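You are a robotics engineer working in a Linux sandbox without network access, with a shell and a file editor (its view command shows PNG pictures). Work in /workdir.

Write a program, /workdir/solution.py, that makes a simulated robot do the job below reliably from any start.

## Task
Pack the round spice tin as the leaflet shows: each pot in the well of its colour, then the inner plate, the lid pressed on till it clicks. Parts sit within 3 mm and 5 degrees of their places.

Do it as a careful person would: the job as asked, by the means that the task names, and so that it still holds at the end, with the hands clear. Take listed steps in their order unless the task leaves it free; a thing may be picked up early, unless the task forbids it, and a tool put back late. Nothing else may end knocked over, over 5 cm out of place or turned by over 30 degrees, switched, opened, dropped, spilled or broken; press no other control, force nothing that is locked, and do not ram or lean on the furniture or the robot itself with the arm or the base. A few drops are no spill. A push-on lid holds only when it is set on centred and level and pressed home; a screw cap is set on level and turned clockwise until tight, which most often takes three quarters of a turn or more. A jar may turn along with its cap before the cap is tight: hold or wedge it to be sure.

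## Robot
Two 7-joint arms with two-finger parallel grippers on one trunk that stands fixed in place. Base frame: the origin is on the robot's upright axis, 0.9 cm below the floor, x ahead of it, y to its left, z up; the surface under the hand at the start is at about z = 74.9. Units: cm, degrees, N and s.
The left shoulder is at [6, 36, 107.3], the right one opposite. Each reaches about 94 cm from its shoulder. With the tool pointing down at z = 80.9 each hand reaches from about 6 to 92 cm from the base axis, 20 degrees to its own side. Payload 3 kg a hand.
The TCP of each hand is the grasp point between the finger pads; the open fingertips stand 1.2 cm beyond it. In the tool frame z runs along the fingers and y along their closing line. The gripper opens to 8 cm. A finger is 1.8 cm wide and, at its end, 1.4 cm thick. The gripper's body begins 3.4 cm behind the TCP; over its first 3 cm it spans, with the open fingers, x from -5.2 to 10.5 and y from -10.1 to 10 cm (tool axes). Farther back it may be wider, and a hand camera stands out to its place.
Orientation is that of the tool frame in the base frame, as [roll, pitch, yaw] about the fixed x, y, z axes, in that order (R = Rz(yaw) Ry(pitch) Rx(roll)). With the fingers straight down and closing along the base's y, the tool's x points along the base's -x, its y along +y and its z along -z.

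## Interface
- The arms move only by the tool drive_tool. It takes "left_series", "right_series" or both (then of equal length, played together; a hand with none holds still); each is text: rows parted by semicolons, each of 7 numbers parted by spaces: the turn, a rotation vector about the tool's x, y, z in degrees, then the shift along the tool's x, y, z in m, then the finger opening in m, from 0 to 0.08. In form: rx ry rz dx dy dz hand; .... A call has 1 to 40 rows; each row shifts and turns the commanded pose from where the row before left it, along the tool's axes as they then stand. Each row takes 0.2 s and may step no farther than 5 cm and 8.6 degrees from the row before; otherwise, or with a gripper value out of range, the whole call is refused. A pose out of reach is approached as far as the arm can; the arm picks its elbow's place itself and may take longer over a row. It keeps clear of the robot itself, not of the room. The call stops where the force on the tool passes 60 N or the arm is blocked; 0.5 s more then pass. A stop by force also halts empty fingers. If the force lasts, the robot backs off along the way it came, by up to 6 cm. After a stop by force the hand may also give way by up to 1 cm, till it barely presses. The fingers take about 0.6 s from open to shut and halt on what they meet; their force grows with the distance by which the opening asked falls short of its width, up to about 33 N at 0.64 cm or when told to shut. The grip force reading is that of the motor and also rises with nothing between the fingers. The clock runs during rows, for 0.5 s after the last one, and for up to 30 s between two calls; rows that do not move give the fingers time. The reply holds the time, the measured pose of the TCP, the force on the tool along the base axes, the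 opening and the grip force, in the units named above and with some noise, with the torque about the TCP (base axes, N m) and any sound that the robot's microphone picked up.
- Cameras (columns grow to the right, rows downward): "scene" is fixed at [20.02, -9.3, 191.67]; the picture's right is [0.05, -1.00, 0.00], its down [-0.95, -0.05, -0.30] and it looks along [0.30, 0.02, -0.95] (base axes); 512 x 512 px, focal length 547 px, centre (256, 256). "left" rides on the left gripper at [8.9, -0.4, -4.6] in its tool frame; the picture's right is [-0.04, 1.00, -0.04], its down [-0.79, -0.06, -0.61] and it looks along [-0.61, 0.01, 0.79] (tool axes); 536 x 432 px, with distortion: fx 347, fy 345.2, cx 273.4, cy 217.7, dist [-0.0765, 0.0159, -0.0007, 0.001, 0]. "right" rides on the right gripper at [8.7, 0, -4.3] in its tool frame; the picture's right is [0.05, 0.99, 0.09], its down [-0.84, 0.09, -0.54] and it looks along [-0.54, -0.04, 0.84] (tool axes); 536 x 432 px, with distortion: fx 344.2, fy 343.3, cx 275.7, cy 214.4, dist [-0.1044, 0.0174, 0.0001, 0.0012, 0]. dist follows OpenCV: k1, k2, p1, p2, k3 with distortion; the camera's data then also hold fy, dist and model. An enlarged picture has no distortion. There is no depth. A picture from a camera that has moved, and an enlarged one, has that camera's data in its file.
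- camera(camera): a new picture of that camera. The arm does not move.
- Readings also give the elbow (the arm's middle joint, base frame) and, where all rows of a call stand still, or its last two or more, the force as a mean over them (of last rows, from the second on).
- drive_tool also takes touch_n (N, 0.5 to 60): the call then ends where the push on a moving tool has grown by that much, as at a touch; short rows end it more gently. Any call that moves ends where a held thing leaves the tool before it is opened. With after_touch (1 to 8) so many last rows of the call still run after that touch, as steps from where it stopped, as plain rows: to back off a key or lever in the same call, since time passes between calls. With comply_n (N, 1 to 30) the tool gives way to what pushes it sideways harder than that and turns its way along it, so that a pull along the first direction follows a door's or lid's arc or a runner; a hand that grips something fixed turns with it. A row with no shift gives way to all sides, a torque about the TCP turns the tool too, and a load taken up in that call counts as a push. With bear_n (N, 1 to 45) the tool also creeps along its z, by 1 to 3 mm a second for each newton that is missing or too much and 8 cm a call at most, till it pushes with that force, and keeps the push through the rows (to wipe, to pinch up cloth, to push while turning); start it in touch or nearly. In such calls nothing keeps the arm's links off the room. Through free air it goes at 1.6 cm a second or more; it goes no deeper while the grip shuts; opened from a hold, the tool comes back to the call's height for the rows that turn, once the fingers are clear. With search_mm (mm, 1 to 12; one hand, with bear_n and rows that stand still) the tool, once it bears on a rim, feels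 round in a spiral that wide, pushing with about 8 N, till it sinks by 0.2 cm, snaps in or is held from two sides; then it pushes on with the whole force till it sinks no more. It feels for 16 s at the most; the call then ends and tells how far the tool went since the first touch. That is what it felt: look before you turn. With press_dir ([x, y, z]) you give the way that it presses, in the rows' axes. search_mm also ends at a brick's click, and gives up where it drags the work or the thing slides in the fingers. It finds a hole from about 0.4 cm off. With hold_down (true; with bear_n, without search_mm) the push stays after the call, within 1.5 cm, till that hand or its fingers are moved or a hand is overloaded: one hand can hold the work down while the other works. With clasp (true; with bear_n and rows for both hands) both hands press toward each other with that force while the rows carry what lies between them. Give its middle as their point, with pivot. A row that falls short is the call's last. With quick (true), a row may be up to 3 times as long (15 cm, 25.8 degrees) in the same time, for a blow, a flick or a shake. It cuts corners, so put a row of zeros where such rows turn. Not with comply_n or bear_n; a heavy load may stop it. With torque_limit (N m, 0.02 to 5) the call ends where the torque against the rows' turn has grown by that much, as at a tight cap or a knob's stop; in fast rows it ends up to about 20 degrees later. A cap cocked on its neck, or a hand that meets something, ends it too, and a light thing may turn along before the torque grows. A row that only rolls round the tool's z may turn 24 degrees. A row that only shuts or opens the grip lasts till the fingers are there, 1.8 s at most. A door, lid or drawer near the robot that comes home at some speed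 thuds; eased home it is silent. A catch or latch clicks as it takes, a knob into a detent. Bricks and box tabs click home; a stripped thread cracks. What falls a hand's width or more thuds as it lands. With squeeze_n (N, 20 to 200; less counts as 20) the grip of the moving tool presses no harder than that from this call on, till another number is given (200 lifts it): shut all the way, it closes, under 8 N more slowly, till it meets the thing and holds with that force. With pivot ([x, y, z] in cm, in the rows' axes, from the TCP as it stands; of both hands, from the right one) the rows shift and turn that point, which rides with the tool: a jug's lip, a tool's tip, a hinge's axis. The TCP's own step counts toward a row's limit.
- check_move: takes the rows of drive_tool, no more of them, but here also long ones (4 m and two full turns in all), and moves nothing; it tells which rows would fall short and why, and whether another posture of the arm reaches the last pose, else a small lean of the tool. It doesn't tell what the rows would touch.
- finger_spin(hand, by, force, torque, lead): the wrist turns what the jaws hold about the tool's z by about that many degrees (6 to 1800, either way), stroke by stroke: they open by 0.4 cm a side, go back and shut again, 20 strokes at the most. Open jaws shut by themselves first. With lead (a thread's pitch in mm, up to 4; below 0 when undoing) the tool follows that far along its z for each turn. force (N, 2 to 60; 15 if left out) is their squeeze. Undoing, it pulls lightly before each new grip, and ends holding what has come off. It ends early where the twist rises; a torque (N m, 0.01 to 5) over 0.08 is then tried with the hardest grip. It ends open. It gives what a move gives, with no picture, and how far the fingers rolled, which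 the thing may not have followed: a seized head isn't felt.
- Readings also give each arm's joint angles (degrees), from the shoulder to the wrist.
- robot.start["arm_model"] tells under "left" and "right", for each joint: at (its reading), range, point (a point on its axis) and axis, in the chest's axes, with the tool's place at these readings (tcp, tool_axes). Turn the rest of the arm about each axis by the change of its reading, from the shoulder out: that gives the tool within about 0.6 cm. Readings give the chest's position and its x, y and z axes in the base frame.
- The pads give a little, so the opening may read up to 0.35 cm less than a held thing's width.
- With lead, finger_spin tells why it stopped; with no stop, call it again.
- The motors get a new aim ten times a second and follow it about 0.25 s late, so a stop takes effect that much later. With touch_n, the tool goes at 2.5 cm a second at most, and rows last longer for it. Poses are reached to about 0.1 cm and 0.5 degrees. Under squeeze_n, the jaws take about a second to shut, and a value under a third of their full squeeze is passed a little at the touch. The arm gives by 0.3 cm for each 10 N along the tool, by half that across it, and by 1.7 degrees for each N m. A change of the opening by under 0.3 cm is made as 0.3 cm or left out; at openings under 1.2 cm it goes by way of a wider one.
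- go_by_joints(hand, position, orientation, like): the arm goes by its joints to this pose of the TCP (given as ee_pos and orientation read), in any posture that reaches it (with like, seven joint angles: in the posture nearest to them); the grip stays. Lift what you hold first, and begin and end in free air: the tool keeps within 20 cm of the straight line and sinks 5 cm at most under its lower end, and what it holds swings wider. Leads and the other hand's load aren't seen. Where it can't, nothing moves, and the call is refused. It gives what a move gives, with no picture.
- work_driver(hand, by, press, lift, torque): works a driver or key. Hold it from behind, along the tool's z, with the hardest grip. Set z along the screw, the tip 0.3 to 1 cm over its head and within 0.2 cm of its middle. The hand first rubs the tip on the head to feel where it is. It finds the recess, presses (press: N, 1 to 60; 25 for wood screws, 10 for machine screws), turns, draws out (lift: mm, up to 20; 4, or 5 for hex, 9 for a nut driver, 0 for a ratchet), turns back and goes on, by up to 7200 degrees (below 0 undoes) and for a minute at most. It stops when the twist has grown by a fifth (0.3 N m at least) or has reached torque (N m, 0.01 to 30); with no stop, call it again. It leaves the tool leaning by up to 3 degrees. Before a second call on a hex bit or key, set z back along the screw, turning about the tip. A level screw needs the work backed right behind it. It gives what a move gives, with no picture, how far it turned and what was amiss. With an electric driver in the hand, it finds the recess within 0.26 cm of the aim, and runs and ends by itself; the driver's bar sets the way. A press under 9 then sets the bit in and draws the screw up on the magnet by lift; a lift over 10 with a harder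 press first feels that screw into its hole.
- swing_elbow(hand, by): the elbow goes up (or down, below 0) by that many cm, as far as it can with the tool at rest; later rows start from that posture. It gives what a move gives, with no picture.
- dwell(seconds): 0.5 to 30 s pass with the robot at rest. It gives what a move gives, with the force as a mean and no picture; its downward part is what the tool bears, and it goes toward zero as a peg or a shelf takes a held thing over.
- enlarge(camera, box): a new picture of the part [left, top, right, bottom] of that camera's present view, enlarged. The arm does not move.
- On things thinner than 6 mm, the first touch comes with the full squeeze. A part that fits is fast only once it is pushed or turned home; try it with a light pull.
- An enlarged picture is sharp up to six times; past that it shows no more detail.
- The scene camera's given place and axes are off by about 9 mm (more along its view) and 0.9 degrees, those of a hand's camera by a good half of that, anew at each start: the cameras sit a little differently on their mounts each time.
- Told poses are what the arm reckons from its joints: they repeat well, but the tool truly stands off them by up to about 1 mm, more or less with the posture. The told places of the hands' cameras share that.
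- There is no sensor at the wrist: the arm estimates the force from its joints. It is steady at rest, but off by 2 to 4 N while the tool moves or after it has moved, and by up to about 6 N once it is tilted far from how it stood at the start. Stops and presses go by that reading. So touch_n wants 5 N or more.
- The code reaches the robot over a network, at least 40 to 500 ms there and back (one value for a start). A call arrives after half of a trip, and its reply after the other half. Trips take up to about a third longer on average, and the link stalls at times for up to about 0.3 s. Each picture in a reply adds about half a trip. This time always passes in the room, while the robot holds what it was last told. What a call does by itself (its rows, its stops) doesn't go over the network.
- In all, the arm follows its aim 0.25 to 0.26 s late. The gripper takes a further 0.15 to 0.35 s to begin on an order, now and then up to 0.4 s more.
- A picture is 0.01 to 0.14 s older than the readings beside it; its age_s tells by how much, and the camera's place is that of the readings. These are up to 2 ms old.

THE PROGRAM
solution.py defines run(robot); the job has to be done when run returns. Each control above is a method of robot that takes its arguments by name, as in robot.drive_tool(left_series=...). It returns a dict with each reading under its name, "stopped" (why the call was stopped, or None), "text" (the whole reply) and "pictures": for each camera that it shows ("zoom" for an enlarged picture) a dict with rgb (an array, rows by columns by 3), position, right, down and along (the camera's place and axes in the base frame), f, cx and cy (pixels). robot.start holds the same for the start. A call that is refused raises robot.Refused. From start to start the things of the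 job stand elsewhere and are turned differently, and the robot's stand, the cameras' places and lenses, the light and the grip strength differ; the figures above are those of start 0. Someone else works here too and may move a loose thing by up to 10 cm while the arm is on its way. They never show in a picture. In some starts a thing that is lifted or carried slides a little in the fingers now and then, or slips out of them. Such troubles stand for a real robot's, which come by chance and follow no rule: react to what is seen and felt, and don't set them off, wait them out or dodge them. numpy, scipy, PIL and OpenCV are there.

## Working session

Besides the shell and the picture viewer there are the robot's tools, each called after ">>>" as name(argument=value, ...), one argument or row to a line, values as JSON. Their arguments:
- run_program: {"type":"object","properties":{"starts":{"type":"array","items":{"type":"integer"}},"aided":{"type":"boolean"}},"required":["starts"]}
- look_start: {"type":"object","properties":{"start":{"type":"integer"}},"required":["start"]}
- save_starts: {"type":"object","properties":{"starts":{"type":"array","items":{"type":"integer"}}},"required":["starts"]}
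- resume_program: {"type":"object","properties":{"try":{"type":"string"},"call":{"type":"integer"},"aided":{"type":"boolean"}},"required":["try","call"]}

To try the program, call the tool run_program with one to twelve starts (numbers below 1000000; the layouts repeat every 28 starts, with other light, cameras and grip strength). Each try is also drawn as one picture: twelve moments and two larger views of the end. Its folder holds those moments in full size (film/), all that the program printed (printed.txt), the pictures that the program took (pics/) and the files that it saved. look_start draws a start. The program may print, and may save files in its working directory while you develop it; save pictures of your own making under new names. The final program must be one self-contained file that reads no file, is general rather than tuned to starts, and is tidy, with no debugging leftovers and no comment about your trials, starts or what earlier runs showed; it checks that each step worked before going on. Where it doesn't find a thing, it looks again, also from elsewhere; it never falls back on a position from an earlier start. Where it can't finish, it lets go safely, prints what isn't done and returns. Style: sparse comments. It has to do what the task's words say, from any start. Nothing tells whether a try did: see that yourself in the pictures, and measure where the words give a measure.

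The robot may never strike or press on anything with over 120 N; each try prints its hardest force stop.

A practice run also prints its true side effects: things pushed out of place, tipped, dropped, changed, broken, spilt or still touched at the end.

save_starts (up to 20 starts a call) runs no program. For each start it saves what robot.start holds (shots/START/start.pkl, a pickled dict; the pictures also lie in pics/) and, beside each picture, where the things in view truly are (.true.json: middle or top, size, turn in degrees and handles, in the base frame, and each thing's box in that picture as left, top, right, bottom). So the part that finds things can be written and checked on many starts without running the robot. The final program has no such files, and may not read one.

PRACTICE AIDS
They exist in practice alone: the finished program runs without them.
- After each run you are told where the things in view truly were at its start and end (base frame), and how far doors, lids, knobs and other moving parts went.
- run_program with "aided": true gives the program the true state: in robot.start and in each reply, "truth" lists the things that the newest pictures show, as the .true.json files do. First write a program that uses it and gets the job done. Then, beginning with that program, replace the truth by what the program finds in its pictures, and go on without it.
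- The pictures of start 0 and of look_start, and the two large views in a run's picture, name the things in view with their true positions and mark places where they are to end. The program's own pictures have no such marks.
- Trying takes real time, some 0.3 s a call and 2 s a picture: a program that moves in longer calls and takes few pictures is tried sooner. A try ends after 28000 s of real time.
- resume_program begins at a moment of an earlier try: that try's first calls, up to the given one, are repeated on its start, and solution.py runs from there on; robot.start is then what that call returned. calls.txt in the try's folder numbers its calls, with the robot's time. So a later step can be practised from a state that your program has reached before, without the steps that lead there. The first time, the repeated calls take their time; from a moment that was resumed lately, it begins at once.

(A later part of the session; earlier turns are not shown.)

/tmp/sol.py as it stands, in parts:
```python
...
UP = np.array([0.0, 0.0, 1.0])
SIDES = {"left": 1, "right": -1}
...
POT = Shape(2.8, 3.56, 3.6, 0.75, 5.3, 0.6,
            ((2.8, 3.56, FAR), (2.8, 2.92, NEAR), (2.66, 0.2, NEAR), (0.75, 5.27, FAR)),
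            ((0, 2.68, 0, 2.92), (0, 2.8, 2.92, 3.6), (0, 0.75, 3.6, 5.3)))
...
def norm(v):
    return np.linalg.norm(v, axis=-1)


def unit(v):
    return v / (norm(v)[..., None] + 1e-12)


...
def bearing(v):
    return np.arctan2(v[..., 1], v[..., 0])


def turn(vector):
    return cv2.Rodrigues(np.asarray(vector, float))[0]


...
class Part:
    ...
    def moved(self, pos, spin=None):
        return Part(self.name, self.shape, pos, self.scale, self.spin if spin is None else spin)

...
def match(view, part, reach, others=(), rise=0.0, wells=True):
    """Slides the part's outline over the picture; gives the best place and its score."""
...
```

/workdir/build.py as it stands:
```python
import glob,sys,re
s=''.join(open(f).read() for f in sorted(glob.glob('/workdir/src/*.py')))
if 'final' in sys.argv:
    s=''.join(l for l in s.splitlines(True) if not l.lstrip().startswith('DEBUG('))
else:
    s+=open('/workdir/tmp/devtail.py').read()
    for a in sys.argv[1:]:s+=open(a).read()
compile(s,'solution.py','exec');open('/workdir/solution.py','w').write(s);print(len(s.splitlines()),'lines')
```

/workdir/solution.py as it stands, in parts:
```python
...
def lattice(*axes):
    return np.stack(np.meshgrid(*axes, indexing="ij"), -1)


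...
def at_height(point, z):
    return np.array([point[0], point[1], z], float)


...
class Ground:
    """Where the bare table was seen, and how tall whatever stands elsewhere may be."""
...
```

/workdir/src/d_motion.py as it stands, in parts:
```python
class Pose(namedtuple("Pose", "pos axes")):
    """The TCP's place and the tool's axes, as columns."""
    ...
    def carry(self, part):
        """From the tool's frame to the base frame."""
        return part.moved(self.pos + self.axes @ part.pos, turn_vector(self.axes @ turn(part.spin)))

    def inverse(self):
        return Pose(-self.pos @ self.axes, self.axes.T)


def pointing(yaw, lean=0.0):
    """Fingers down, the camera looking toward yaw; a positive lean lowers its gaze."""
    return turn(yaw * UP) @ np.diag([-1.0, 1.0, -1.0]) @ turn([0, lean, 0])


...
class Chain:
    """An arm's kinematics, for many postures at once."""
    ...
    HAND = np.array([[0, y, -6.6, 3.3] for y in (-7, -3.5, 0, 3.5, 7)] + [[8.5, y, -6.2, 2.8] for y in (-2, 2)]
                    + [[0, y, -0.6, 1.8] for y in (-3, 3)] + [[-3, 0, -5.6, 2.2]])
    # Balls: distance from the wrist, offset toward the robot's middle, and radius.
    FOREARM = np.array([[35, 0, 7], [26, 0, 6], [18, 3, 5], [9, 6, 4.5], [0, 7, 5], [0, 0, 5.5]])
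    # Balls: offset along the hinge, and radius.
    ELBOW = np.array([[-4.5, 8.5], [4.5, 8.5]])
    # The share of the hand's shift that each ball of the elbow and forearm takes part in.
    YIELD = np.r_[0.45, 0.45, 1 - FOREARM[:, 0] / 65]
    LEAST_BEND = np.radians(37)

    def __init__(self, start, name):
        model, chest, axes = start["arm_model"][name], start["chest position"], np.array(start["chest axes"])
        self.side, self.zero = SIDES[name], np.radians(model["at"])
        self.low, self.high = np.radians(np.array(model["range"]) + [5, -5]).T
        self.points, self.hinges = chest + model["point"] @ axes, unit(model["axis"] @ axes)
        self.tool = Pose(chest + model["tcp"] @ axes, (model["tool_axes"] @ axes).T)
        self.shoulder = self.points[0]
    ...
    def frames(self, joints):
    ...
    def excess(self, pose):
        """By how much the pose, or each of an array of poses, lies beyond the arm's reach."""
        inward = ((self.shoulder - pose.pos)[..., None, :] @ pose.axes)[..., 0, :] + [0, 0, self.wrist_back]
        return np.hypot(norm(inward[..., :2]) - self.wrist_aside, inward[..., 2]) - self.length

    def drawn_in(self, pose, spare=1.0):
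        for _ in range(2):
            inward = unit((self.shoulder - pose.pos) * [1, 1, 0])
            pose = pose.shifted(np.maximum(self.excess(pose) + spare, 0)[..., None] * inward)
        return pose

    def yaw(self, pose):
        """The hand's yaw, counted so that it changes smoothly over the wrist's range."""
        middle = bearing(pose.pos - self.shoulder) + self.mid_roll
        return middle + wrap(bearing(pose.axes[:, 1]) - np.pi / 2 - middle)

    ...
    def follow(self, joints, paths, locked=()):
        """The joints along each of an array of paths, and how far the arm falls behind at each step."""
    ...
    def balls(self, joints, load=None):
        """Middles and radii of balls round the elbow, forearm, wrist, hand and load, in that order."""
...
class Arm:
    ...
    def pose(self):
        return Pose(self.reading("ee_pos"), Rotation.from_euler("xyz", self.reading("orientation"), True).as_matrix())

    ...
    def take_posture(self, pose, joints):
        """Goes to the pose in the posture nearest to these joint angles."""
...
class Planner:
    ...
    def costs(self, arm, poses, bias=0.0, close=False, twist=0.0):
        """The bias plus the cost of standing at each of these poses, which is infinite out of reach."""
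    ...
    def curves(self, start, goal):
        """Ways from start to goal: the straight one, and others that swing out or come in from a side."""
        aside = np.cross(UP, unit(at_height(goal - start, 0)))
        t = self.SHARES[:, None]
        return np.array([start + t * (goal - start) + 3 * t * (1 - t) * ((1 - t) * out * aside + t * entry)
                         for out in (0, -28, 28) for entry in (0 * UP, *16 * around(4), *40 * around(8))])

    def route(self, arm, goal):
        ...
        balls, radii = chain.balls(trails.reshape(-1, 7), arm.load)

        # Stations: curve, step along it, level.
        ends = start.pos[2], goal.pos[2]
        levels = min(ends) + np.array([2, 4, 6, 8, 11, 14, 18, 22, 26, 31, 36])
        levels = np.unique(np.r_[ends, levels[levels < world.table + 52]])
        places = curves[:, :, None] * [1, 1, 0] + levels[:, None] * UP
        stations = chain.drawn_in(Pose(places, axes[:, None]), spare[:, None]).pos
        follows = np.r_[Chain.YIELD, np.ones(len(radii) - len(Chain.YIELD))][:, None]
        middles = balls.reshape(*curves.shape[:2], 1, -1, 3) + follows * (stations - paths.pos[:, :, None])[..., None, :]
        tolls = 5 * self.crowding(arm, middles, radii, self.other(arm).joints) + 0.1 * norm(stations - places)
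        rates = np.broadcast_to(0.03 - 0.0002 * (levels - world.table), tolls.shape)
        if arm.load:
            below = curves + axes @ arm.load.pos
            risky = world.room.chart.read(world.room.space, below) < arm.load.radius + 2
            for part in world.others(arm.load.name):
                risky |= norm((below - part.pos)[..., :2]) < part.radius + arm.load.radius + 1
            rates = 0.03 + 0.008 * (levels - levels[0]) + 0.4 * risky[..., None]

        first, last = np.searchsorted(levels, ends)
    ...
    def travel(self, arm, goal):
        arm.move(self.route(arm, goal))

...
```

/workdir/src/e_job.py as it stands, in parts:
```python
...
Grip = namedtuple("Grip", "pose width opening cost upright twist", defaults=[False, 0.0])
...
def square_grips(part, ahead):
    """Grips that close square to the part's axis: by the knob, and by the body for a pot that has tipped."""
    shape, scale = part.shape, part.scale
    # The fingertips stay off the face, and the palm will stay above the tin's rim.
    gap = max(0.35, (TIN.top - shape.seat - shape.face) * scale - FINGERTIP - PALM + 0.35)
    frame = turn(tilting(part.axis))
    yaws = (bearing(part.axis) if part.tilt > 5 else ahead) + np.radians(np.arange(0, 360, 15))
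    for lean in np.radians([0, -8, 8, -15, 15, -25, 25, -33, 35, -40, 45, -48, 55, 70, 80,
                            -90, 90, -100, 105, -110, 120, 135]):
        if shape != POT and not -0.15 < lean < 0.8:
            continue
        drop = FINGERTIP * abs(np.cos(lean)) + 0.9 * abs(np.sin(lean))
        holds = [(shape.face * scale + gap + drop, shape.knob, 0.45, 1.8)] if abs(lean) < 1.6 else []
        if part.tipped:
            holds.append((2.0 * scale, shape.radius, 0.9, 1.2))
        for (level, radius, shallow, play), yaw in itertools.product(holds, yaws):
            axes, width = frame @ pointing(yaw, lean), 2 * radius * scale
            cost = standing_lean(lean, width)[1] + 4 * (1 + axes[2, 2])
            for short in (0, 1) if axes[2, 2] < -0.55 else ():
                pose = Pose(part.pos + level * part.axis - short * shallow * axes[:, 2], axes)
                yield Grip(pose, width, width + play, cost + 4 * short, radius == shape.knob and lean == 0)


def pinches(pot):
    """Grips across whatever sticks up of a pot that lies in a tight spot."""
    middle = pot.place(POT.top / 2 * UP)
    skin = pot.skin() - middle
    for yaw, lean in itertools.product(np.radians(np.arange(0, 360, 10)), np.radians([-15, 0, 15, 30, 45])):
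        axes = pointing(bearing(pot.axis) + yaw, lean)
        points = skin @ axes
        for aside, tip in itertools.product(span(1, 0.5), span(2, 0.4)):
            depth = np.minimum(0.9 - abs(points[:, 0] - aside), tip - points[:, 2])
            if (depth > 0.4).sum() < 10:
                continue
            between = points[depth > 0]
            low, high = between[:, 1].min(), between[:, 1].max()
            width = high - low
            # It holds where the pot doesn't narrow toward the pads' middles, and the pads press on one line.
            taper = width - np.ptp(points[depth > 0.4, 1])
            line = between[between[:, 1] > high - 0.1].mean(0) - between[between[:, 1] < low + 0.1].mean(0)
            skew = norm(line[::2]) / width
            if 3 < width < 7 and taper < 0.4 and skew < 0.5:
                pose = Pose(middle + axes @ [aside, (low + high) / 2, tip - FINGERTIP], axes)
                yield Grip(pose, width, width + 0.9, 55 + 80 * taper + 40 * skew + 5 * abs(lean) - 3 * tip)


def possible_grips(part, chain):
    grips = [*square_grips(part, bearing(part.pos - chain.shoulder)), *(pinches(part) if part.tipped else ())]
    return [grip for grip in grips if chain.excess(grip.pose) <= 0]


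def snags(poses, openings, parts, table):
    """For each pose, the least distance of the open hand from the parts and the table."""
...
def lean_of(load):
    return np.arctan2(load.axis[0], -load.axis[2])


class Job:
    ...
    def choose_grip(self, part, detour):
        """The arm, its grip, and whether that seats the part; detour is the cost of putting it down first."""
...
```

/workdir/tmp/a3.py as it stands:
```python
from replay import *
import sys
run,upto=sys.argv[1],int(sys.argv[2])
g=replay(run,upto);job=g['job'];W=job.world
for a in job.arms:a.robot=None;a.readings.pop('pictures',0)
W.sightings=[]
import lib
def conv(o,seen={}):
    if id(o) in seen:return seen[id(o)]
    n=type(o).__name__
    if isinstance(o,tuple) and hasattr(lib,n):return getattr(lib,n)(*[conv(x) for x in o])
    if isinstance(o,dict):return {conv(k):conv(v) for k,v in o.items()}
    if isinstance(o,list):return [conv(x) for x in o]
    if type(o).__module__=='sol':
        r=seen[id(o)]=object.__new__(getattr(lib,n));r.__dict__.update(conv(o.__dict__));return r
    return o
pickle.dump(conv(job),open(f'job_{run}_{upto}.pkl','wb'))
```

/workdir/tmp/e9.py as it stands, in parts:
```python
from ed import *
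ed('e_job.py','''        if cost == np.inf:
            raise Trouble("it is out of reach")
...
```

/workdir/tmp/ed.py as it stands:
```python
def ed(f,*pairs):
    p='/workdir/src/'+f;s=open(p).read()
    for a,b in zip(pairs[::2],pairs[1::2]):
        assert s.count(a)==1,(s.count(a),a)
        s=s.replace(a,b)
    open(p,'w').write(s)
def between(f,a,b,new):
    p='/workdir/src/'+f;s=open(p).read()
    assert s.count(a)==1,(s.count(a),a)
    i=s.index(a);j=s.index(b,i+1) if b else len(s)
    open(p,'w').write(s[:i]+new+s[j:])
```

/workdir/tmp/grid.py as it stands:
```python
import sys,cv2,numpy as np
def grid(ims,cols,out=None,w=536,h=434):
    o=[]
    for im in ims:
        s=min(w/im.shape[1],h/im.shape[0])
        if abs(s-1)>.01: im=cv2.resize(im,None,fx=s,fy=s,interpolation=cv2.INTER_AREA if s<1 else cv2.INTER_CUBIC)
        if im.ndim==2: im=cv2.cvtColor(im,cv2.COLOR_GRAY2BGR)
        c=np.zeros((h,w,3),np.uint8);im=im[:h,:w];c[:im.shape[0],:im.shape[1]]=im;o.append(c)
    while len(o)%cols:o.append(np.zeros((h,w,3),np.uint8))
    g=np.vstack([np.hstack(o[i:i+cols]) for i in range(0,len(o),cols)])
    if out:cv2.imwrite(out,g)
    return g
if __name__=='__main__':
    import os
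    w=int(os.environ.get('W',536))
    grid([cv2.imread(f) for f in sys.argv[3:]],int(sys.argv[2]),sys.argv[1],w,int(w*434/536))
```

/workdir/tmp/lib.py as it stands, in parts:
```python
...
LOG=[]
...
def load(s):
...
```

```bash
cd /workdir/tmp; cat > x.py <<'E'
from lib import *
st,rec=pickle.load(open('/workdir/runs/017_start45/rec.pkl','rb'))
for k in (127,129,130):
    m,kw,r=rec[k];print(k+1,m,[l for l in r['text'].splitlines() if not re.match('left_|chest|truth|right_f|right_o|right_g',l)][:7] and [l[:260] for l in r['text'].splitlines() if not re.match('left_|chest|truth|right_f|right_op|right_g',l)][:8])
r=rec[127][2];p=np.array(r['right_ee_pos']);A=Rotation.from_euler('xyz',r['right_orientation'],True).as_matrix()
rows=[np.array(x.split(),float) for k in (129,130) for x in rec[k][1]['right_series'].split(';')]
P=[]
for i,x in enumerate(rows):
    p=p+A@x[3:6]*100;A=A@turn(np.radians(x[:3]));P.append(Pose(p,A))
c=Chain(st,'right');tr,ms=c.follow(np.radians(r['right_joint angles']),Pose(np.array([[q.pos for q in P]]),np.array([[q.axes for q in P]])))
for i in list(range(0,53,4))+[39]:print(i,P[i].pos,np.round(np.degrees(c.yaw(P[i]))),np.degrees(tr[0,i]).round(),ms[0,i].round(1))
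E
python3 x.py
```

```text
128 drive_tool ['time: 308.1', 'right_ee_pos: [49.93, -16.67, 90.83]', 'right_orientation: [-179.8, 0.0, 52.7]', 'right_joint angles: [-41.6, 9.6, 64.2, 140.6, -14.3, 36.1, -198.7]', 'right_elbow: [17.49, -36.29, 137.88]', "right joints allow a turn about the tool's z of: [320.0, -40.0]"]
130 drive_tool ['time: 318.9', 'right_ee_pos: [46.64, -21.28, 109.85]', 'right_orientation: [179.9, 0.4, 140.5]', 'right_joint angles: [-117.8, 27.6, 142.2, 136.5, -18.4, 66.8, 74.6]', 'right_elbow: [6.3, -46.21, 138.3]', "right joints allow a turn about the tool's z of: [50.0, -320.0]"]
131 drive_tool ['time: 321.1', 'right_ee_pos: [46.01, -27.42, 109.92]', 'right_orientation: [180.0, -0.2, 79.7]', 'right_joint angles: [-150.0, 26.7, 163.8, 140.5, -7.7, 65.4, 118.9]', 'right_elbow: [0.99, -41.6, 139.1]', 'right hand out of reach, approached as far as the arm can: row 8 (row 8: joint 3, 7 at its end (1 is at the shoulder); short by 0.3 cm and 3.0 degrees)', "right joints allow a turn about the tool's z of: [0.0, -360.0]"]
0 [ 49.93 -16.67  94.65] 233.0 [ -49.   -2.   73.  140.    4.   41. -204.] 3.9
4 [ 49.93 -16.67 109.95] 233.0 [ -16.  -16.   37.  128.   11.   65. -204.] 7.3
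8 [ 49.65 -17.45 109.95] 209.0 [ -11.  -16.   31.  129.   10.   65. -193.] 0.0
12 [ 49.27 -17.99 109.95] 177.0 [ -15.  -18.   35.  130.   12.   65. -163.] 0.0
16 [ 48.9  -18.13 109.95] 145.0 [ -20.  -20.   39.  131.   14.   66. -133.] 0.0
20 [ 48.52 -18.07 109.95] 113.0 [ -25.  -23.   43.  131.   17.   66. -103.] 0.0
24 [ 48.15 -18.   109.95] 81.0 [-30. -26.  48. 132.  21.  67. -74.] 0.0
28 [ 47.77 -18.14 109.95] 49.0 [-36. -30.  52. 132.  25.  69. -46.] 0.0
32 [ 47.39 -18.68 109.95] 17.0 [-42. -35.  56. 132.  30.  72. -19.] 0.0
36 [ 47.02 -19.83 109.95] -15.0 [-47. -42.  58. 133.  35.  75.   8.] 0.0
40 [ 46.64 -21.77 109.95] -47.0 [-53. -48.  59. 134.  40.  79.  33.] 0.0
44 [ 46.27 -24.76 109.95] -79.0 [-58. -54.  58. 136.  44.  83.  58.] 0.0
48 [ 45.89 -28.94 109.95] -111.0 [-65. -60.  58. 137.  47.  87.  81.] 0.0
52 [ 45.7  -31.52 109.95] -127.0 [-69. -62.  57. 138.  48.  88.  93.] 0.0
39 [ 46.74 -21.22 109.95] -39.0 [-51. -47.  59. 134.  39.  78.  27.] 0.0
```

```bash
cd /workdir/tmp; cat > e.py <<'E'
from ed import *
between('d_motion.py','            level, shares = self.world.table + Ground.TALLEST + 7','            with contextlib.suppress(Trouble):\n                arm.take_posture(rest',
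'''            level, yaw = self.world.table + Ground.TALLEST + 7, arm.chain.yaw(pose)
            if pose.pos[2] < level - 1:
                shares = lattice(np.linspace(0, 1, 8), [0, 0.3, 0.6]).reshape(-1, 2)
                highs = [arm.chain.drawn_in(Pose(at_height(pose.pos + gone * (rest.pos - pose.pos), level),
                                                 pointing((1 - turned) * yaw)), 2) for gone, turned in shares]
                self.travel(arm, highs[self.costs(arm, highs, shares @ [10, 0]).argmin()])
''')
E
python3 e.py; cat dall; bash dall 012_start1 012_start10 013_start15 013_start17 2>&1 | tail -12 | cut -c1-200; cd ..; python3 build.py; awk 'length>120' solution.py | grep -v DEBUG | cut -c1-140 | head -5
```

```text
cd /workdir/tmp; for s in "$@"; do echo $s; done | xargs -P2 -I{} sh -c 'timeout 300 python3 dry.py {} 2>&1 | tail -3 | tr "\n" " " | sed "s/^/{} /"; echo miss $(grep -c MISS dry_{}.txt)'
for s in "$@"; do awk -v s=$s '($2=="grasp"&&$4>17)||($2=="relay"&&$3>8)||($2=="route"&&$6>4&&NR>4){print s,$0}' dry_$s.txt; done
012_start1 cpu 28.446322441101074 sim 390.6 miss 0
012_start10 cpu 28.675475358963013 sim 417.6 miss 0
013_start17 cpu 30.209583044052124 sim 398.40000000000003 miss 3
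013_start15 cpu 30.761900424957275 sim 401.8 miss 0
012_start1   0  route left 32 62.45 9.59 13.17
2013 lines
        middles = balls.reshape(*curves.shape[:2], 1, -1, 3) + follows * (stations - paths.pos[:, :, None])[..., None, :]
_NAMES={'red':'chilli pot','pink':'rock salt pot','yellow':'turmeric pot','green':'fennel pot','brown':'ajwain pot','white':'salt pot','blac
    if isinstance(a[0],str):_LOG.append('%3d '%len(_REC)+' '.join(_fmt(v) for v in a if v is not None and not (isinstance(v,(str,list)) and 
    return [l for l in r['text'].split('\n') if l and not l.startswith(('left','right','chest','time','stopped','truth'))]
        _LOG.append('real %.0f cpu %.0f calls %d pics %d'%(_time.time()-t0,_time.process_time()-c0,len(_REC),sum(r[0]=='camera' for r in _RE
```

```bash
cd /workdir/tmp; grep -B6 MISS dry_013_start17.txt | cut -c1-160 | head -24; cat > e.py <<'E'
from ed import *
ed('d_motion.py','''        follows = np.r_[Chain.YIELD, np.ones(len(radii) - len(Chain.YIELD))][:, None]
        middles = balls.reshape(*curves.shape[:2], 1, -1, 3) + follows * (stations - paths.pos[:, :, None])[..., None, :]
''','''        follows = np.r_[Chain.YIELD, np.ones(len(radii) - len(Chain.YIELD))][:, None]
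        shifts = stations - paths.pos[:, :, None]
        middles = balls.reshape(*curves.shape[:2], 1, -1, 3) + follows * shifts[..., None, :]
''')
E
python3 e.py; cd ..; python3 build.py
```

```text
  0  route left 0 0.40 0.00 35.00
  0   drive left 7 [52.31 -10.60 109.99] [0.00 0.00 -0.00] [0.00 0.00 0.00] 2.83
  0   posture left [0.68 -28.47 1.62 116.31 0.78 92.16 2.13]
  0  route right 0 0.80 0.00 26.63
  0   drive right 10 [52.31 -10.60 97.75] [-0.00 -0.00 0.00] [0.00 0.00 0.00] 2.53
  0  route right 11 74.53 0.00 22.76
  0 MISS 3.06 [-2.39 -11.90 1.24 147.20 0.38 44.71 114.00] [49.22 -36.87 97.75]
  0   drive right 39 [49.22 -36.87 92.78] [0.00 0.00 -0.00] [0.00 0.00 0.00] 4.24
  0 MISS 3.86 [-4.66 9.48 3.22 150.17 -1.46 20.38 114.00] [49.22 -36.87 83.29]
  0   drive right 7 [49.22 -36.87 81.40] [0.00 0.00 -0.00] [0.00 0.00 0.00] 4.24
  0 MISS 1.81 [4.51 13.58 -4.88 149.61 3.98 16.90 114.00] [49.22 -36.87 81.05]
2014 lines
```

>>> run_program(
  starts=[49,52,53,54,55,56,57,58,73,79],
)

```text
start 49: the program ran to its end; ended at 659 s after 310 calls; force stops 0; side effects: none; picture: runs/018_start49/film.png
truly, at the start (base frame, cm): round spice tin middle [55.1, 10.2, 78.0], turned 22.0 degrees; mustard pot middle [40.0, 46.1, 76.3], turned 99.0 degrees; rock salt pot middle [74.1, -21.4, 76.3], turned -141.0 degrees; chilli pot middle [76.1, 55.0, 76.3], turned -88.0 degrees; ajwain pot middle [93.2, 39.4, 76.3], turned -73.0 degrees; turmeric pot middle [74.0, 20.8, 76.3], turned -126.0 degrees; salt pot middle [58.9, -35.8, 76.3], turned 34.0 degrees; fennel pot middle [68.8, -34.1, 76.3], turned -82.0 degrees; brass inner plate middle [60.7, 37.9, 74.8], turned 58.0 degrees; spice tin lid middle [54.9, -16.0, 75.3], turned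 170.0 degrees; kitchen roll middle [56.4, 62.9, 85.2], turned -32.0 degrees; pepper mill middle [71.8, -1.5, 82.7], turned -63.0 degrees
truly, at the end (base frame, cm): round spice tin middle [55.0, 10.3, 78.0], turned 22.0 degrees; spice tin lid middle [55.0, 10.3, 83.1], turned -172.0 degrees
white pot: it slipped out of the fingers; looking again
yellow pot: it isn't where it was; looking again
The tin is packed and its lid has clicked.

start 52: the program ran to its end; ended at 696 s after 191 calls; force stops 0; side effects: none; picture: runs/018_start52/film.png
truly, at the start (base frame, cm): round spice tin middle [68.9, 2.7, 78.6], turned -112.0 degrees; salt pot middle [84.9, -31.1, 77.0], turned -8.0 degrees; rock salt pot middle [81.4, -40.7, 77.0], turned 49.0 degrees; chilli pot middle [91.4, 42.3, 77.0], turned -21.0 degrees; fennel pot middle [88.1, 6.6, 77.0], turned 9.0 degrees; ajwain pot middle [66.7, -48.8, 77.0], turned 122.0 degrees; turmeric pot middle [82.4, 22.3, 77.0], turned 57.0 degrees; mustard pot middle [81.9, -20.7, 77.0], turned 58.0 degrees; brass inner plate middle [57.1, 26.8, 75.4], turned -129.0 degrees; spice tin lid middle [62.2, -24.3, 75.9], turned 85.0 degrees; steel tumbler middle [79.3, 50.9, 79.0], turned 59.0 degrees
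truly, at the end (base frame, cm): round spice tin middle [68.9, 2.7, 78.6], turned -112.0 degrees; salt pot middle [68.7, 2.7, 77.5], turned 18.0 degrees; rock salt pot middle [81.4, -40.7, 77.0], turned 49.0 degrees; chilli pot middle [91.4, 42.3, 77.0], turned -21.0 degrees; fennel pot middle [89.9, -1.7, 77.0], turned 9.0 degrees; ajwain pot middle [66.7, -48.8, 77.0], turned 122.0 degrees; turmeric pot middle [82.4, 22.3, 77.0], turned 57.0 degrees; mustard pot middle [81.9, -20.7, 77.0], turned 58.0 degrees; brass inner plate middle [57.1, 26.8, 75.4], turned -129.0 degrees; spice tin lid middle [62.2, -24.3, 75.9], turned 85.0 degrees
green pot: it isn't where it was; looking again
green pot: no hand can get at it; looking again
green pot: no hand can get at it; looking again
green pot: no hand can get at it; looking again
green pot: no hand can get at it; looking again
green pot: no hand can get at it; looking again
green pot: no hand can get at it; looking again
green pot: no hand can get at it; looking again
green pot: no hand can get at it; looking again
green pot: no hand can get at it; looking again
green pot: no hand can get at it; looking again
green pot: no hand can get at it; looking again
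green pot: no hand can get at it; looking again
green pot: no hand can get at it; looking again
green pot: no hand can get at it; looking again
green pot: no hand can get at it; looking again
Stopped: the green pot won't go in.
Not packed: red pot, pink pot, yellow pot, green pot, brown pot, black pot, plate, lid.

start 53: the program ran to its end; ended at 587 s after 260 calls; force stops 0; side effects: none; picture: runs/018_start53/film.png
truly, at the start (base frame, cm): round spice tin middle [55.2, -13.5, 77.8], turned -45.0 degrees; mustard pot middle [73.5, 4.7, 76.2], turned 67.0 degrees; fennel pot middle [61.4, -53.1, 76.2], turned 145.0 degrees; chilli pot middle [84.4, 23.2, 76.2], turned -114.0 degrees; turmeric pot middle [46.8, 35.6, 76.2], turned 133.0 degrees; ajwain pot middle [77.2, 17.3, 76.2], turned -52.0 degrees; salt pot middle [65.8, -45.0, 76.2], turned -170.0 degrees; rock salt pot middle [75.5, -49.3, 76.2], turned -45.0 degrees; brass inner plate middle [40.2, -38.5, 74.6], turned -176.0 degrees; spice tin lid middle [49.6, 14.6, 75.2], turned -94.0 degrees; steel tumbler middle [23.2, -55.6, 78.3], turned 63.0 degrees; kitchen roll middle [65.1, 32.0, 85.1], turned -36.0 degrees; leaflet middle [92.6, -9.1, 87.6], turned -92.0 degrees
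truly, at the end (base frame, cm): round spice tin middle [55.2, -13.5, 77.8], turned -45.0 degrees; brass inner plate middle [55.3, -13.5, 80.5], turned -153.0 degrees; spice tin lid middle [55.2, -13.5, 82.8], turned -129.0 degrees
The tin is packed and its lid has clicked.

start 54: the program ran to its end; ended at 775 s after 313 calls; force stops 0; side effects: none; picture: runs/018_start54/film.png
truly, at the start (base frame, cm): round spice tin middle [67.2, 15.3, 79.3], turned -65.0 degrees; mustard pot middle [54.7, 55.7, 77.6], turned 130.0 degrees; fennel pot middle [76.2, -21.6, 77.6], turned -174.0 degrees; chilli pot middle [77.2, 36.8, 77.6], turned -83.0 degrees; turmeric pot middle [57.3, -35.8, 77.6], turned -40.0 degrees; ajwain pot middle [70.4, -30.0, 77.6], turned -110.0 degrees; salt pot middle [76.5, 56.8, 77.6], turned 174.0 degrees; rock salt pot middle [84.9, -16.0, 77.6], turned -24.0 degrees; brass inner plate middle [56.3, 34.8, 76.0], turned 114.0 degrees; spice tin lid middle [55.6, -15.2, 76.5], turned 66.0 degrees; oil bottle middle [41.0, 64.9, 87.5], turned -152.0 degrees; kitchen roll middle [96.4, -34.7, 86.4], turned 64.0 degrees
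truly, at the end (base frame, cm): round spice tin middle [67.2, 15.3, 79.3], turned -65.0 degrees; spice tin lid middle [67.2, 15.3, 84.5], turned 97.0 degrees
green pot: it isn't where it was; looking again
brown pot: it slipped out of the fingers; looking again
The tin is packed and its lid has clicked.

start 55: the program ran to its end; ended at 613 s after 262 calls; force stops 0; side effects: none; picture: runs/018_start55/film.png
truly, at the start (base frame, cm): round spice tin middle [69.6, -8.8, 77.5], turned -75.0 degrees; mustard pot middle [47.2, -12.4, 75.9], turned -99.0 degrees; salt pot middle [92.5, 19.7, 75.9], turned -14.0 degrees; chilli pot middle [80.2, -55.5, 75.9], turned 56.0 degrees; rock salt pot middle [66.6, 33.8, 75.9], turned 74.0 degrees; turmeric pot middle [67.3, -29.0, 75.9], turned 157.0 degrees; ajwain pot middle [85.5, 43.7, 75.9], turned -10.0 degrees; fennel pot middle [79.3, -34.0, 75.9], turned 93.0 degrees; brass inner plate middle [52.9, -50.1, 74.3], turned 72.0 degrees; spice tin lid middle [56.5, 21.1, 74.8], turned -61.0 degrees
truly, at the end (base frame, cm): round spice tin middle [69.5, -8.8, 77.5], turned -75.0 degrees; brass inner plate middle [69.5, -8.8, 80.4], turned 133.0 degrees; spice tin lid middle [69.5, -8.8, 82.7], turned -95.0 degrees
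The tin is packed and its lid has clicked.

start 56: the program ran to its end; ended at 615 s after 272 calls; force stops 0; side effects: none; picture: runs/018_start56/film.png
truly, at the start (base frame, cm): round spice tin middle [45.2, -3.0, 78.9], turned 166.0 degrees; ajwain pot middle [85.9, 26.9, 77.3], turned 169.0 degrees; rock salt pot middle [53.6, -18.2, 77.3], turned -69.0 degrees; chilli pot middle [51.8, -26.1, 77.3], turned -144.0 degrees; turmeric pot middle [67.6, 7.5, 77.3], turned -164.0 degrees; salt pot middle [65.5, 39.1, 77.3], turned 150.0 degrees; mustard pot middle [71.3, -9.9, 77.3], turned 161.0 degrees; fennel pot middle [84.0, 35.1, 77.3], turned 171.0 degrees; brass inner plate middle [46.1, 23.9, 75.8], turned 89.0 degrees; spice tin lid middle [75.1, -41.8, 76.3], turned 4.0 degrees; vacuum flask middle [39.2, 45.1, 88.1], turned 44.0 degrees; leaflet middle [92.5, -3.8, 88.1], turned -92.0 degrees
truly, at the end (base frame, cm): round spice tin middle [45.2, -3.0, 78.9], turned 166.0 degrees; brass inner plate middle [45.2, -3.0, 81.6], turned 77.0 degrees; spice tin lid middle [45.2, -3.0, 83.7], turned 49.0 degrees; vacuum flask middle [39.2, 45.1, 88.1], turned 44.0 degrees
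white pot: it slipped out of the fingers; looking again
The tin is packed and its lid has clicked.

start 57: the program ran to its end; ended at 570 s after 264 calls; force stops 0; side effects: none; picture: runs/018_start57/film.png
truly, at the start (base frame, cm): round spice tin middle [57.5, 16.6, 78.6], turned 84.0 degrees; mustard pot middle [78.5, 24.7, 76.9], turned 39.0 degrees; fennel pot middle [76.6, 46.4, 76.9], turned -61.0 degrees; chilli pot middle [59.6, 51.7, 76.9], turned -120.0 degrees; turmeric pot middle [82.8, 0.8, 76.9], turned -58.0 degrees; ajwain pot middle [80.3, -16.6, 76.9], turned -55.0 degrees; salt pot middle [69.8, -21.5, 76.9], turned -162.0 degrees; rock salt pot middle [79.3, 15.7, 76.9], turned 39.0 degrees; brass inner plate middle [68.1, -7.1, 75.3], turned 12.0 degrees; spice tin lid middle [47.7, 41.7, 75.9], turned 99.0 degrees
truly, at the end (base frame, cm): round spice tin middle [57.5, 16.6, 78.6], turned 84.0 degrees; spice tin lid middle [57.5, 16.6, 84.0], turned 60.0 degrees
green pot: it slipped out of the fingers; looking again
The tin is packed and its lid has clicked.

start 58: the program ran to its end; ended at 600 s after 295 calls; force stops 0; side effects: none; picture: runs/018_start58/film.png
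truly, at the start (base frame, cm): round spice tin middle [62.7, -17.4, 78.1], turned -95.0 degrees; fennel pot middle [59.7, -65.5, 76.4], turned -118.0 degrees; salt pot middle [78.0, -19.7, 76.4], turned 110.0 degrees; chilli pot middle [44.9, -61.0, 76.4], turned 59.0 degrees; mustard pot middle [75.5, 14.9, 76.4], turned 109.0 degrees; ajwain pot middle [93.6, -39.2, 76.4], turned -111.0 degrees; turmeric pot middle [77.5, 6.8, 76.4], turned 148.0 degrees; rock salt pot middle [81.1, -37.0, 76.4], turned 51.0 degrees; brass inner plate middle [55.1, 10.4, 74.8], turned 127.0 degrees; spice tin lid middle [61.6, -40.8, 75.3], turned 71.0 degrees; vacuum flask middle [37.2, -47.8, 87.0], turned -103.0 degrees; leaflet middle [95.8, -10.1, 86.1], turned -93.0 degrees
truly, at the end (base frame, cm): round spice tin middle [62.6, -17.5, 78.1], turned -95.0 degrees; brass inner plate middle [62.5, -17.4, 81.1], turned 98.0 degrees; spice tin lid middle [62.6, -17.5, 83.4], turned 105.0 degrees; vacuum flask middle [37.2, -47.8, 87.0], turned -103.0 degrees
The tin is packed and its lid has clicked.

start 73: the program ran to its end; ended at 567 s after 255 calls; force stops 0; side effects: none; picture: runs/018_start73/film.png
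truly, at the start (base frame, cm): round spice tin middle [52.3, -10.7, 79.4], turned -172.0 degrees; rock salt pot middle [79.4, 0.5, 77.7], turned 35.0 degrees; salt pot middle [42.2, 27.7, 77.7], turned -18.0 degrees; chilli pot middle [62.8, -54.7, 77.7], turned -177.0 degrees; fennel pot middle [69.5, 32.6, 77.7], turned -35.0 degrees; ajwain pot middle [73.3, -13.4, 77.7], turned 122.0 degrees; mustard pot middle [79.0, -34.1, 77.7], turned 95.0 degrees; turmeric pot middle [78.4, 20.2, 77.7], turned 46.0 degrees; brass inner plate middle [57.9, 15.2, 76.1], turned -96.0 degrees; spice tin lid middle [49.2, -37.0, 76.6], turned -93.0 degrees; steel tumbler middle [47.7, 42.7, 79.7], turned 139.0 degrees
truly, at the end (base frame, cm): round spice tin middle [52.3, -10.7, 79.4], turned -172.0 degrees; brass inner plate middle [52.3, -10.6, 82.4], turned -111.0 degrees; spice tin lid middle [52.3, -10.7, 84.8], turned -61.0 degrees
The tin is packed and its lid has clicked.

start 79: the program ran to its end; ended at 521 s after 256 calls; force stops 0; side effects: none; picture: runs/018_start79/film.png
truly, at the start (base frame, cm): round spice tin middle [55.2, 17.9, 79.1], turned 162.0 degrees; mustard pot middle [48.8, -30.4, 77.4], turned -61.0 degrees; rock salt pot middle [71.0, 14.2, 77.4], turned 120.0 degrees; chilli pot middle [75.2, 24.3, 77.4], turned -45.0 degrees; salt pot middle [84.5, 41.6, 77.4], turned 2.0 degrees; ajwain pot middle [89.4, -20.1, 77.4], turned -135.0 degrees; turmeric pot middle [65.8, -32.8, 77.4], turned 152.0 degrees; fennel pot middle [82.7, 49.9, 77.4], turned 34.0 degrees; brass inner plate middle [58.1, -9.6, 75.9], turned -25.0 degrees; spice tin lid middle [57.5, 40.5, 76.4], turned -170.0 degrees; vacuum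 flask middle [45.5, 61.5, 88.1], turned 172.0 degrees; steel tumbler middle [71.2, 60.8, 79.5], turned -109.0 degrees
truly, at the end (base frame, cm): round spice tin middle [55.2, 17.9, 79.1], turned 162.0 degrees; spice tin lid middle [55.2, 17.9, 84.2], turned 153.0 degrees
The tin is packed and its lid has clicked.
```

```bash
cd /workdir/tmp; grep -vE "drive|route|pot\b|look" ../runs/018_start52/log.txt | sed -n '8,26p' | cut -c1-150; ls ../runs/018_start52/film | head -20
```

```text
 49  see white 0.81 0.82 [-0.04 0.05 -0.00]
 51  see white 0.78 0.78 [0.03 -0.01 0.00]
 56  load 0.82 [0.03 -0.00 5.03] [0.03 0.05 5.00] 0.10
 56  tin 0.90 0.74 [-0.00 0.04 -0.00]
 59  left 0.01
 63  tin 0.89 0.84 [-0.00 -0.02 0.00]
 63  placed white 0.76 [-0.14 -0.05 0.01] 0.13
 63 grasp green 14.04 left -184.68 [0.57 -0.05 -0.82] [0.57 0.00 -0.82] 1.45 0.72 0.00 False
 66  see green 0.03 0.00 [0.22 -0.86 -0.00]
 66 TROUBLE green it isn't where it was
 69  tin 0.84 0.92 [0.00 -0.03 -0.00]
 75  fallen green 3 2.44 [90.02 -1.56 74.42] 2.18
 75 TROUBLE green no hand can get at it
 77  tin 0.89 0.94 [-0.01 -0.00 0.00]
 84  fallen green 3 2.59 [89.96 -1.67 74.47] 0.76
 84 TROUBLE green no hand can get at it
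 86  tin 0.85 0.92 [0.02 0.02 -0.00]
 92  fallen green 3 2.54 [89.98 -1.65 74.47] 0.83
 92 TROUBLE green no hand can get at it
00_0s.png
01_25s.png
02_58s.png
03_86s.png
04_115s.png
05_150s.png
06_194s.png
07_250s.png
08_327s.png
09_446s.png
10_591s.png
11_696s.png
```

View /workdir/runs/018_start52/film.png

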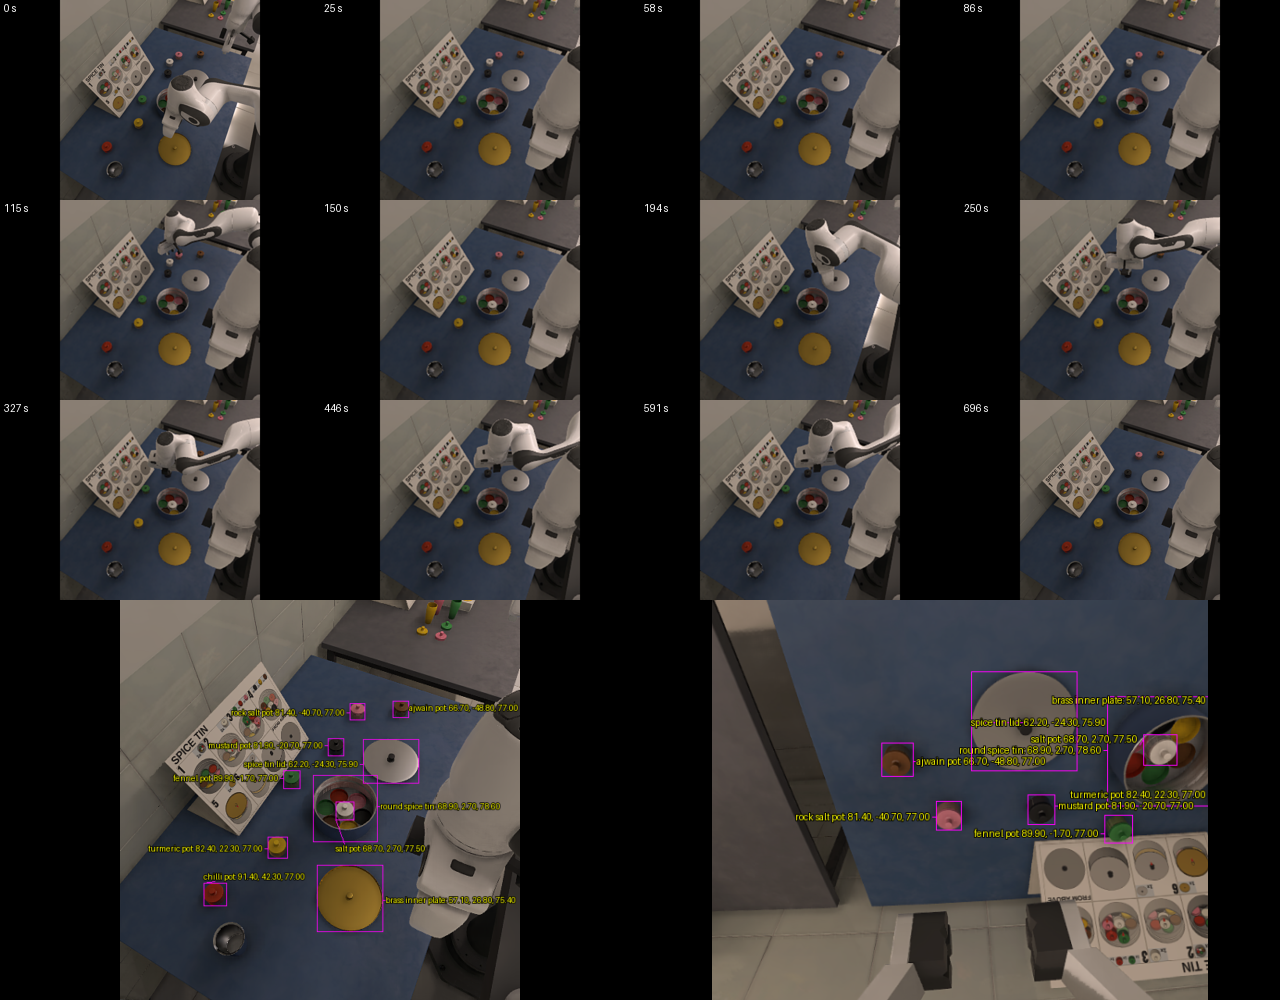

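```bash
cd /workdir/tmp; python3 a3.py 018_start52 84 | tail -1; cat > a8.py <<'E'
from lib import *
job=pickle.load(open('job_018_start52_84.pkl','rb'));W=job.world
part=W.parts['green'];print(part.pos,W.parts['tin'].pos,W.scale)
for a in job.arms:
    c=a.chain;print(a.name,c.length,c.shoulder,c.wrist_back,c.wrist_aside,np.degrees(c.low).round(),np.degrees(c.high).round())
    G=list(square_grips(part,bearing(part.pos-c.shoulder)))
    ex=np.array([c.excess(g.pose) for g in G]);ln=np.array([round(np.degrees(lean_of(g.pose.inverse().carry(part)))) for g in G])
    gaps=snags([g.pose for g in G],[g.opening for g in G],W.things,W.table)
    for l in sorted(set(ln)):
        ks=np.flatnonzero(ln==l);ok=ks[gaps[ks]>.2];k=ks[ex[ks].argmin()]
        print(l,'least excess %.1f gap %.1f'%(ex[k],gaps[k]),'| clear: %.1f'%(ex[ok].min() if len(ok) else 99),job.planner.costs(a,[G[k].pose],0.,True))
for b in (37,33,30,27,25,20,15):
    print(b,norm(c.frames(np.where(np.arange(7)==3,np.radians(b),c.zero)[None])[1][0,5]-c.shoulder))
E
python3 a8.py
```

```text
green pot: no hand can get at it; looking again
[89.91 -1.67 74.44] [68.86  2.77 74.44] 0.9682695457106223
left 71.65888180464485 [  6.    36.   107.29] 20.698931999989323 8.794433340558964 [-159.  -94. -159.   11. -159.  -28. -204.] [159.  94. 159. 169. 159. 174. 114.]
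-48 least excess 1.5 gap -1.2 | clear: 99.0 [inf]
-40 least excess 2.0 gap -1.9 | clear: 3.0 [inf]
-33 least excess 2.9 gap -1.5 | clear: 3.9 [inf]
-25 least excess 4.4 gap -1.7 | clear: 5.3 [inf]
-15 least excess 6.9 gap -0.8 | clear: 7.6 [inf]
-8 least excess 9.1 gap -0.3 | clear: 9.2 [inf]
0 least excess 11.8 gap 0.4 | clear: 11.8 [inf]
8 least excess 9.1 gap 0.7 | clear: 9.1 [inf]
15 least excess 6.9 gap 0.6 | clear: 6.9 [inf]
25 least excess 4.4 gap 0.6 | clear: 4.4 [inf]
35 least excess 2.6 gap 0.5 | clear: 2.6 [inf]
45 least excess 1.6 gap 0.6 | clear: 1.6 [inf]
55 least excess 1.5 gap -0.4 | clear: 1.5 [inf]
right 71.65448027085608 [  6.   -36.   107.29] 20.70019600000195 8.800562241168397 [-159.  -94. -159.   11. -159.  -28. -204.] [159.  94. 159. 169. 159. 174. 114.]
-48 least excess 0.2 gap -0.5 | clear: 99.0 [inf]
-40 least excess 0.7 gap 0.0 | clear: 3.3 [inf]
-33 least excess 1.6 gap 0.0 | clear: 1.8 [inf]
-25 least excess 3.1 gap 0.2 | clear: 3.1 [inf]
-15 least excess 5.6 gap 0.6 | clear: 5.6 [inf]
-8 least excess 7.8 gap 0.7 | clear: 7.8 [inf]
0 least excess 10.5 gap 0.8 | clear: 10.5 [inf]
8 least excess 7.8 gap 0.7 | clear: 7.8 [inf]
15 least excess 5.6 gap 0.6 | clear: 5.6 [inf]
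25 least excess 3.1 gap 0.6 | clear: 3.1 [inf]
35 least excess 1.3 gap 0.6 | clear: 1.3 [inf]
45 least excess 0.3 gap 0.4 | clear: 0.3 [inf]
55 least excess 0.2 gap -1.2 | clear: 0.6 [inf]
37 71.65448027085608
33 71.83337721234183
30 71.91061255976722
27 71.93898096729875
25 71.93073368050484
20 71.81508816056278
15 71.56390174615652
```

```bash
cd /workdir/tmp; cat > x.py <<'E'
from lib import *
import glob
# least elbow bend actually reached, and reach messages, in recorded runs
for f in sorted(glob.glob('/workdir/runs/01[78]*/rec.pkl'))[::2]:
    st,rec=pickle.load(open(f,'rb'));best=(999,)
    for k,(m,kw,r) in enumerate(rec):
        for h in SIDES:
            if h+'_joint angles' in r:best=min(best,(r[h+'_joint angles'][3],k+1,h,r[h+'_joint angles']))
        for l in r['text'].splitlines():
            if 'out of reach' in l:print('   ',k+1,l[50:200])
    print(f.split('/')[3],best)
print(st['arm_model']['left'])
E
python3 x.py | cut -c1-900
```

```text
017_start42 (37.7, 375, 'left', [41.5, 58.8, -10.4, 37.7, 5.4, 96.0, 75.1])
017_start44 (55.7, 145, 'right', [27.5, 67.8, 18.7, 55.7, -20.1, 59.1, -142.5])
017_start46 (37.1, 365, 'left', [38.9, 64.2, -0.9, 37.1, -25.8, 95.0, 61.8])
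017_start48 (46.9, 286, 'left', [20.3, 71.0, 10.5, 46.9, -11.0, 62.7, 3.4])
017_start50 (43.6, 85, 'right', [-8.4, 73.2, 9.4, 43.6, -10.4, 63.9, -56.9])
018_start49 (34.8, 105, 'left', [-22.0, 79.9, 30.0, 34.8, -3.1, 88.1, -124.6])
018_start53 (44.4, 104, 'left', [14.8, 72.6, -12.1, 44.4, 12.9, 64.1, 71.3])
018_start55 (32.4, 177, 'left', [-8.4, 78.1, 43.3, 32.4, -39.4, 117.6, -173.8])
018_start57 (51.7, 60, 'left', [17.2, 36.8, 13.6, 51.7, -18.1, 82.1, 45.7])
018_start73 (38.1, 78, 'right', [10.8, 73.2, 42.8, 38.1, -31.4, 89.0, -137.1])
{'at': [7.54, -15.97, 8.9, 139.43, 2.94, 56.47, 14.5], 'range': [[-164.0, 164.0], [-99.0, 99.0], [-164.0, 164.0], [6.0, 174.0], [-164.0, 164.0], [-33.0, 179.0], [-209.0, 119.0]], 'point': [[6.0, 36.0, 0.0], [6.0, 36.0, 0.0], [-2.62, 37.14, 30.38], [4.98, 34.85, 32.62], [40.26, 25.31, 18.23], [40.26, 25.31, 18.23], [48.76, 23.11, 7.52]], 'axis': [[0.0, 0.0, -1.0], [0.1312, 0.9914, 0.0], [0.2728, -0.0361, -0.9614], [0.277, 0.9599, 0.0426], [-0.8064, 0.2082, 0.5535], [0.2498, 0.9683, -0.0002], [0.0014, -0.0001, 1.0]], 'slides': [False, False, False, False, False, False, False], 'tcp': [48.75, 23.11, -2.48], 'tool_axes': [[-1.0, -0.0005, 0.0014], [-0.0005, 1.0, 0.0001], [-0.0014, 0.0001, -1.0]]}
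```

```bash
cd /workdir/tmp; cat > e.py <<'E'
from ed import *
ed('d_motion.py','np.radians(37)','np.radians(34)')
ed('e_job.py','''            for short in (0, 1) if axes[2, 2] < -0.55 else ():
                pose = Pose(part.pos + level * part.axis - short * shallow * axes[:, 2], axes)
                yield Grip(pose, width, width + play, cost + 4 * short, radius == shape.knob and lean == 0)
''','''            shorts = [(0 * UP, 0), (shallow * axes[:, 2], 4)]
            if 0.55 < abs(lean) < 1 and part.tilt < 5:
                shorts.append((0.9 * unit(at_height(axes[:, 2], 0)), 25))
            for short, risk in shorts if axes[2, 2] < -0.55 else ():
                pose = Pose(part.pos + level * part.axis - short, axes)
                yield Grip(pose, width, width + play, cost + risk, radius == shape.knob and lean == 0)
''',
'"""Grips across whatever sticks up of a pot that lies in a tight spot."""','"""Grips across whatever can be reached of a pot that lies in a tight spot or stands far off."""',
'''    grips = [*square_grips(part, bearing(part.pos - chain.shoulder)), *(pinches(part) if part.tipped else ())]
''','''    far = part.shape == POT and norm(part.pos - chain.shoulder) > chain.length + 23
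    grips = [*square_grips(part, bearing(part.pos - chain.shoulder)), *(pinches(part) if part.tipped or far else ())]
''')
E
python3 e.py; cat > a9.py <<'E'
from lib import *
job=pickle.load(open('job_018_start52_84.pkl','rb'));W=job.world
for a in job.arms:a.chain.length=71.79
for xy in [(88,-1.7),(89,-1.7),(89.9,-1.7),(90.3,-1.7),(90.8,-1.7),(91.3,-1.7),(91.8,-1.7),(92.3,-1.7),(96,-36),(97,-36),(98,-36),(98.5,-36),(99,-36)]:
    part=W.parts['green']=W.parts['green'].moved([*xy,W.table]);t=time.time()
    try:a,g,d=job.choose_grip(part,12);print(xy,LOG[-1][2].round(1),a.name,np.round(LOG[-1][4]),LOG[-1][6],'w %.1f c %.1f'%(g.width,g.cost),g.pose.pos-part.pos,'ex %.2f'%a.chain.excess(g.pose),'%.1fs'%(time.time()-t))
    except Trouble as e:print(xy,e)
E
python3 a9.py
```

```text
(88, -1.7) 14.6 right 203.0 [ 0.57  0.   -0.82] w 1.5 c 0.7 [0.   0.   5.33] ex -0.26 0.8s
(89, -1.7) 39.6 right 202.0 [ 0.57  0.   -0.82] w 1.5 c 25.7 [-0.83 -0.34  5.33] ex -0.24 1.5s
(89.9, -1.7) 86.3 right 187.0 [ 0.71  0.   -0.71] w 1.5 c 26.2 [-0.89 -0.11  5.32] ex -0.12 1.3s
(90.3, -1.7) 171.5 right 187.0 [ 0.82  0.   -0.57] w 1.5 c 26.7 [-0.89 -0.11  5.26] ex -0.01 1.3s
(90.8, -1.7) no hand can get at it
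(91.3, -1.7) no hand can get at it
(91.8, -1.7) no hand can get at it
(92.3, -1.7) no hand can get at it
(96, -36) 19.3 right 180.0 [ 0.71  0.   -0.71] w 1.5 c 1.2 [0.   0.   5.32] ex -0.05 1.4s
(97, -36) 48.5 right 165.0 [ 0.82  0.   -0.57] w 1.5 c 26.7 [-0.87  0.23  5.26] ex -0.02 1.4s
(98, -36) no hand can get at it
(98.5, -36) no hand can get at it
(99, -36) no hand can get at it
```

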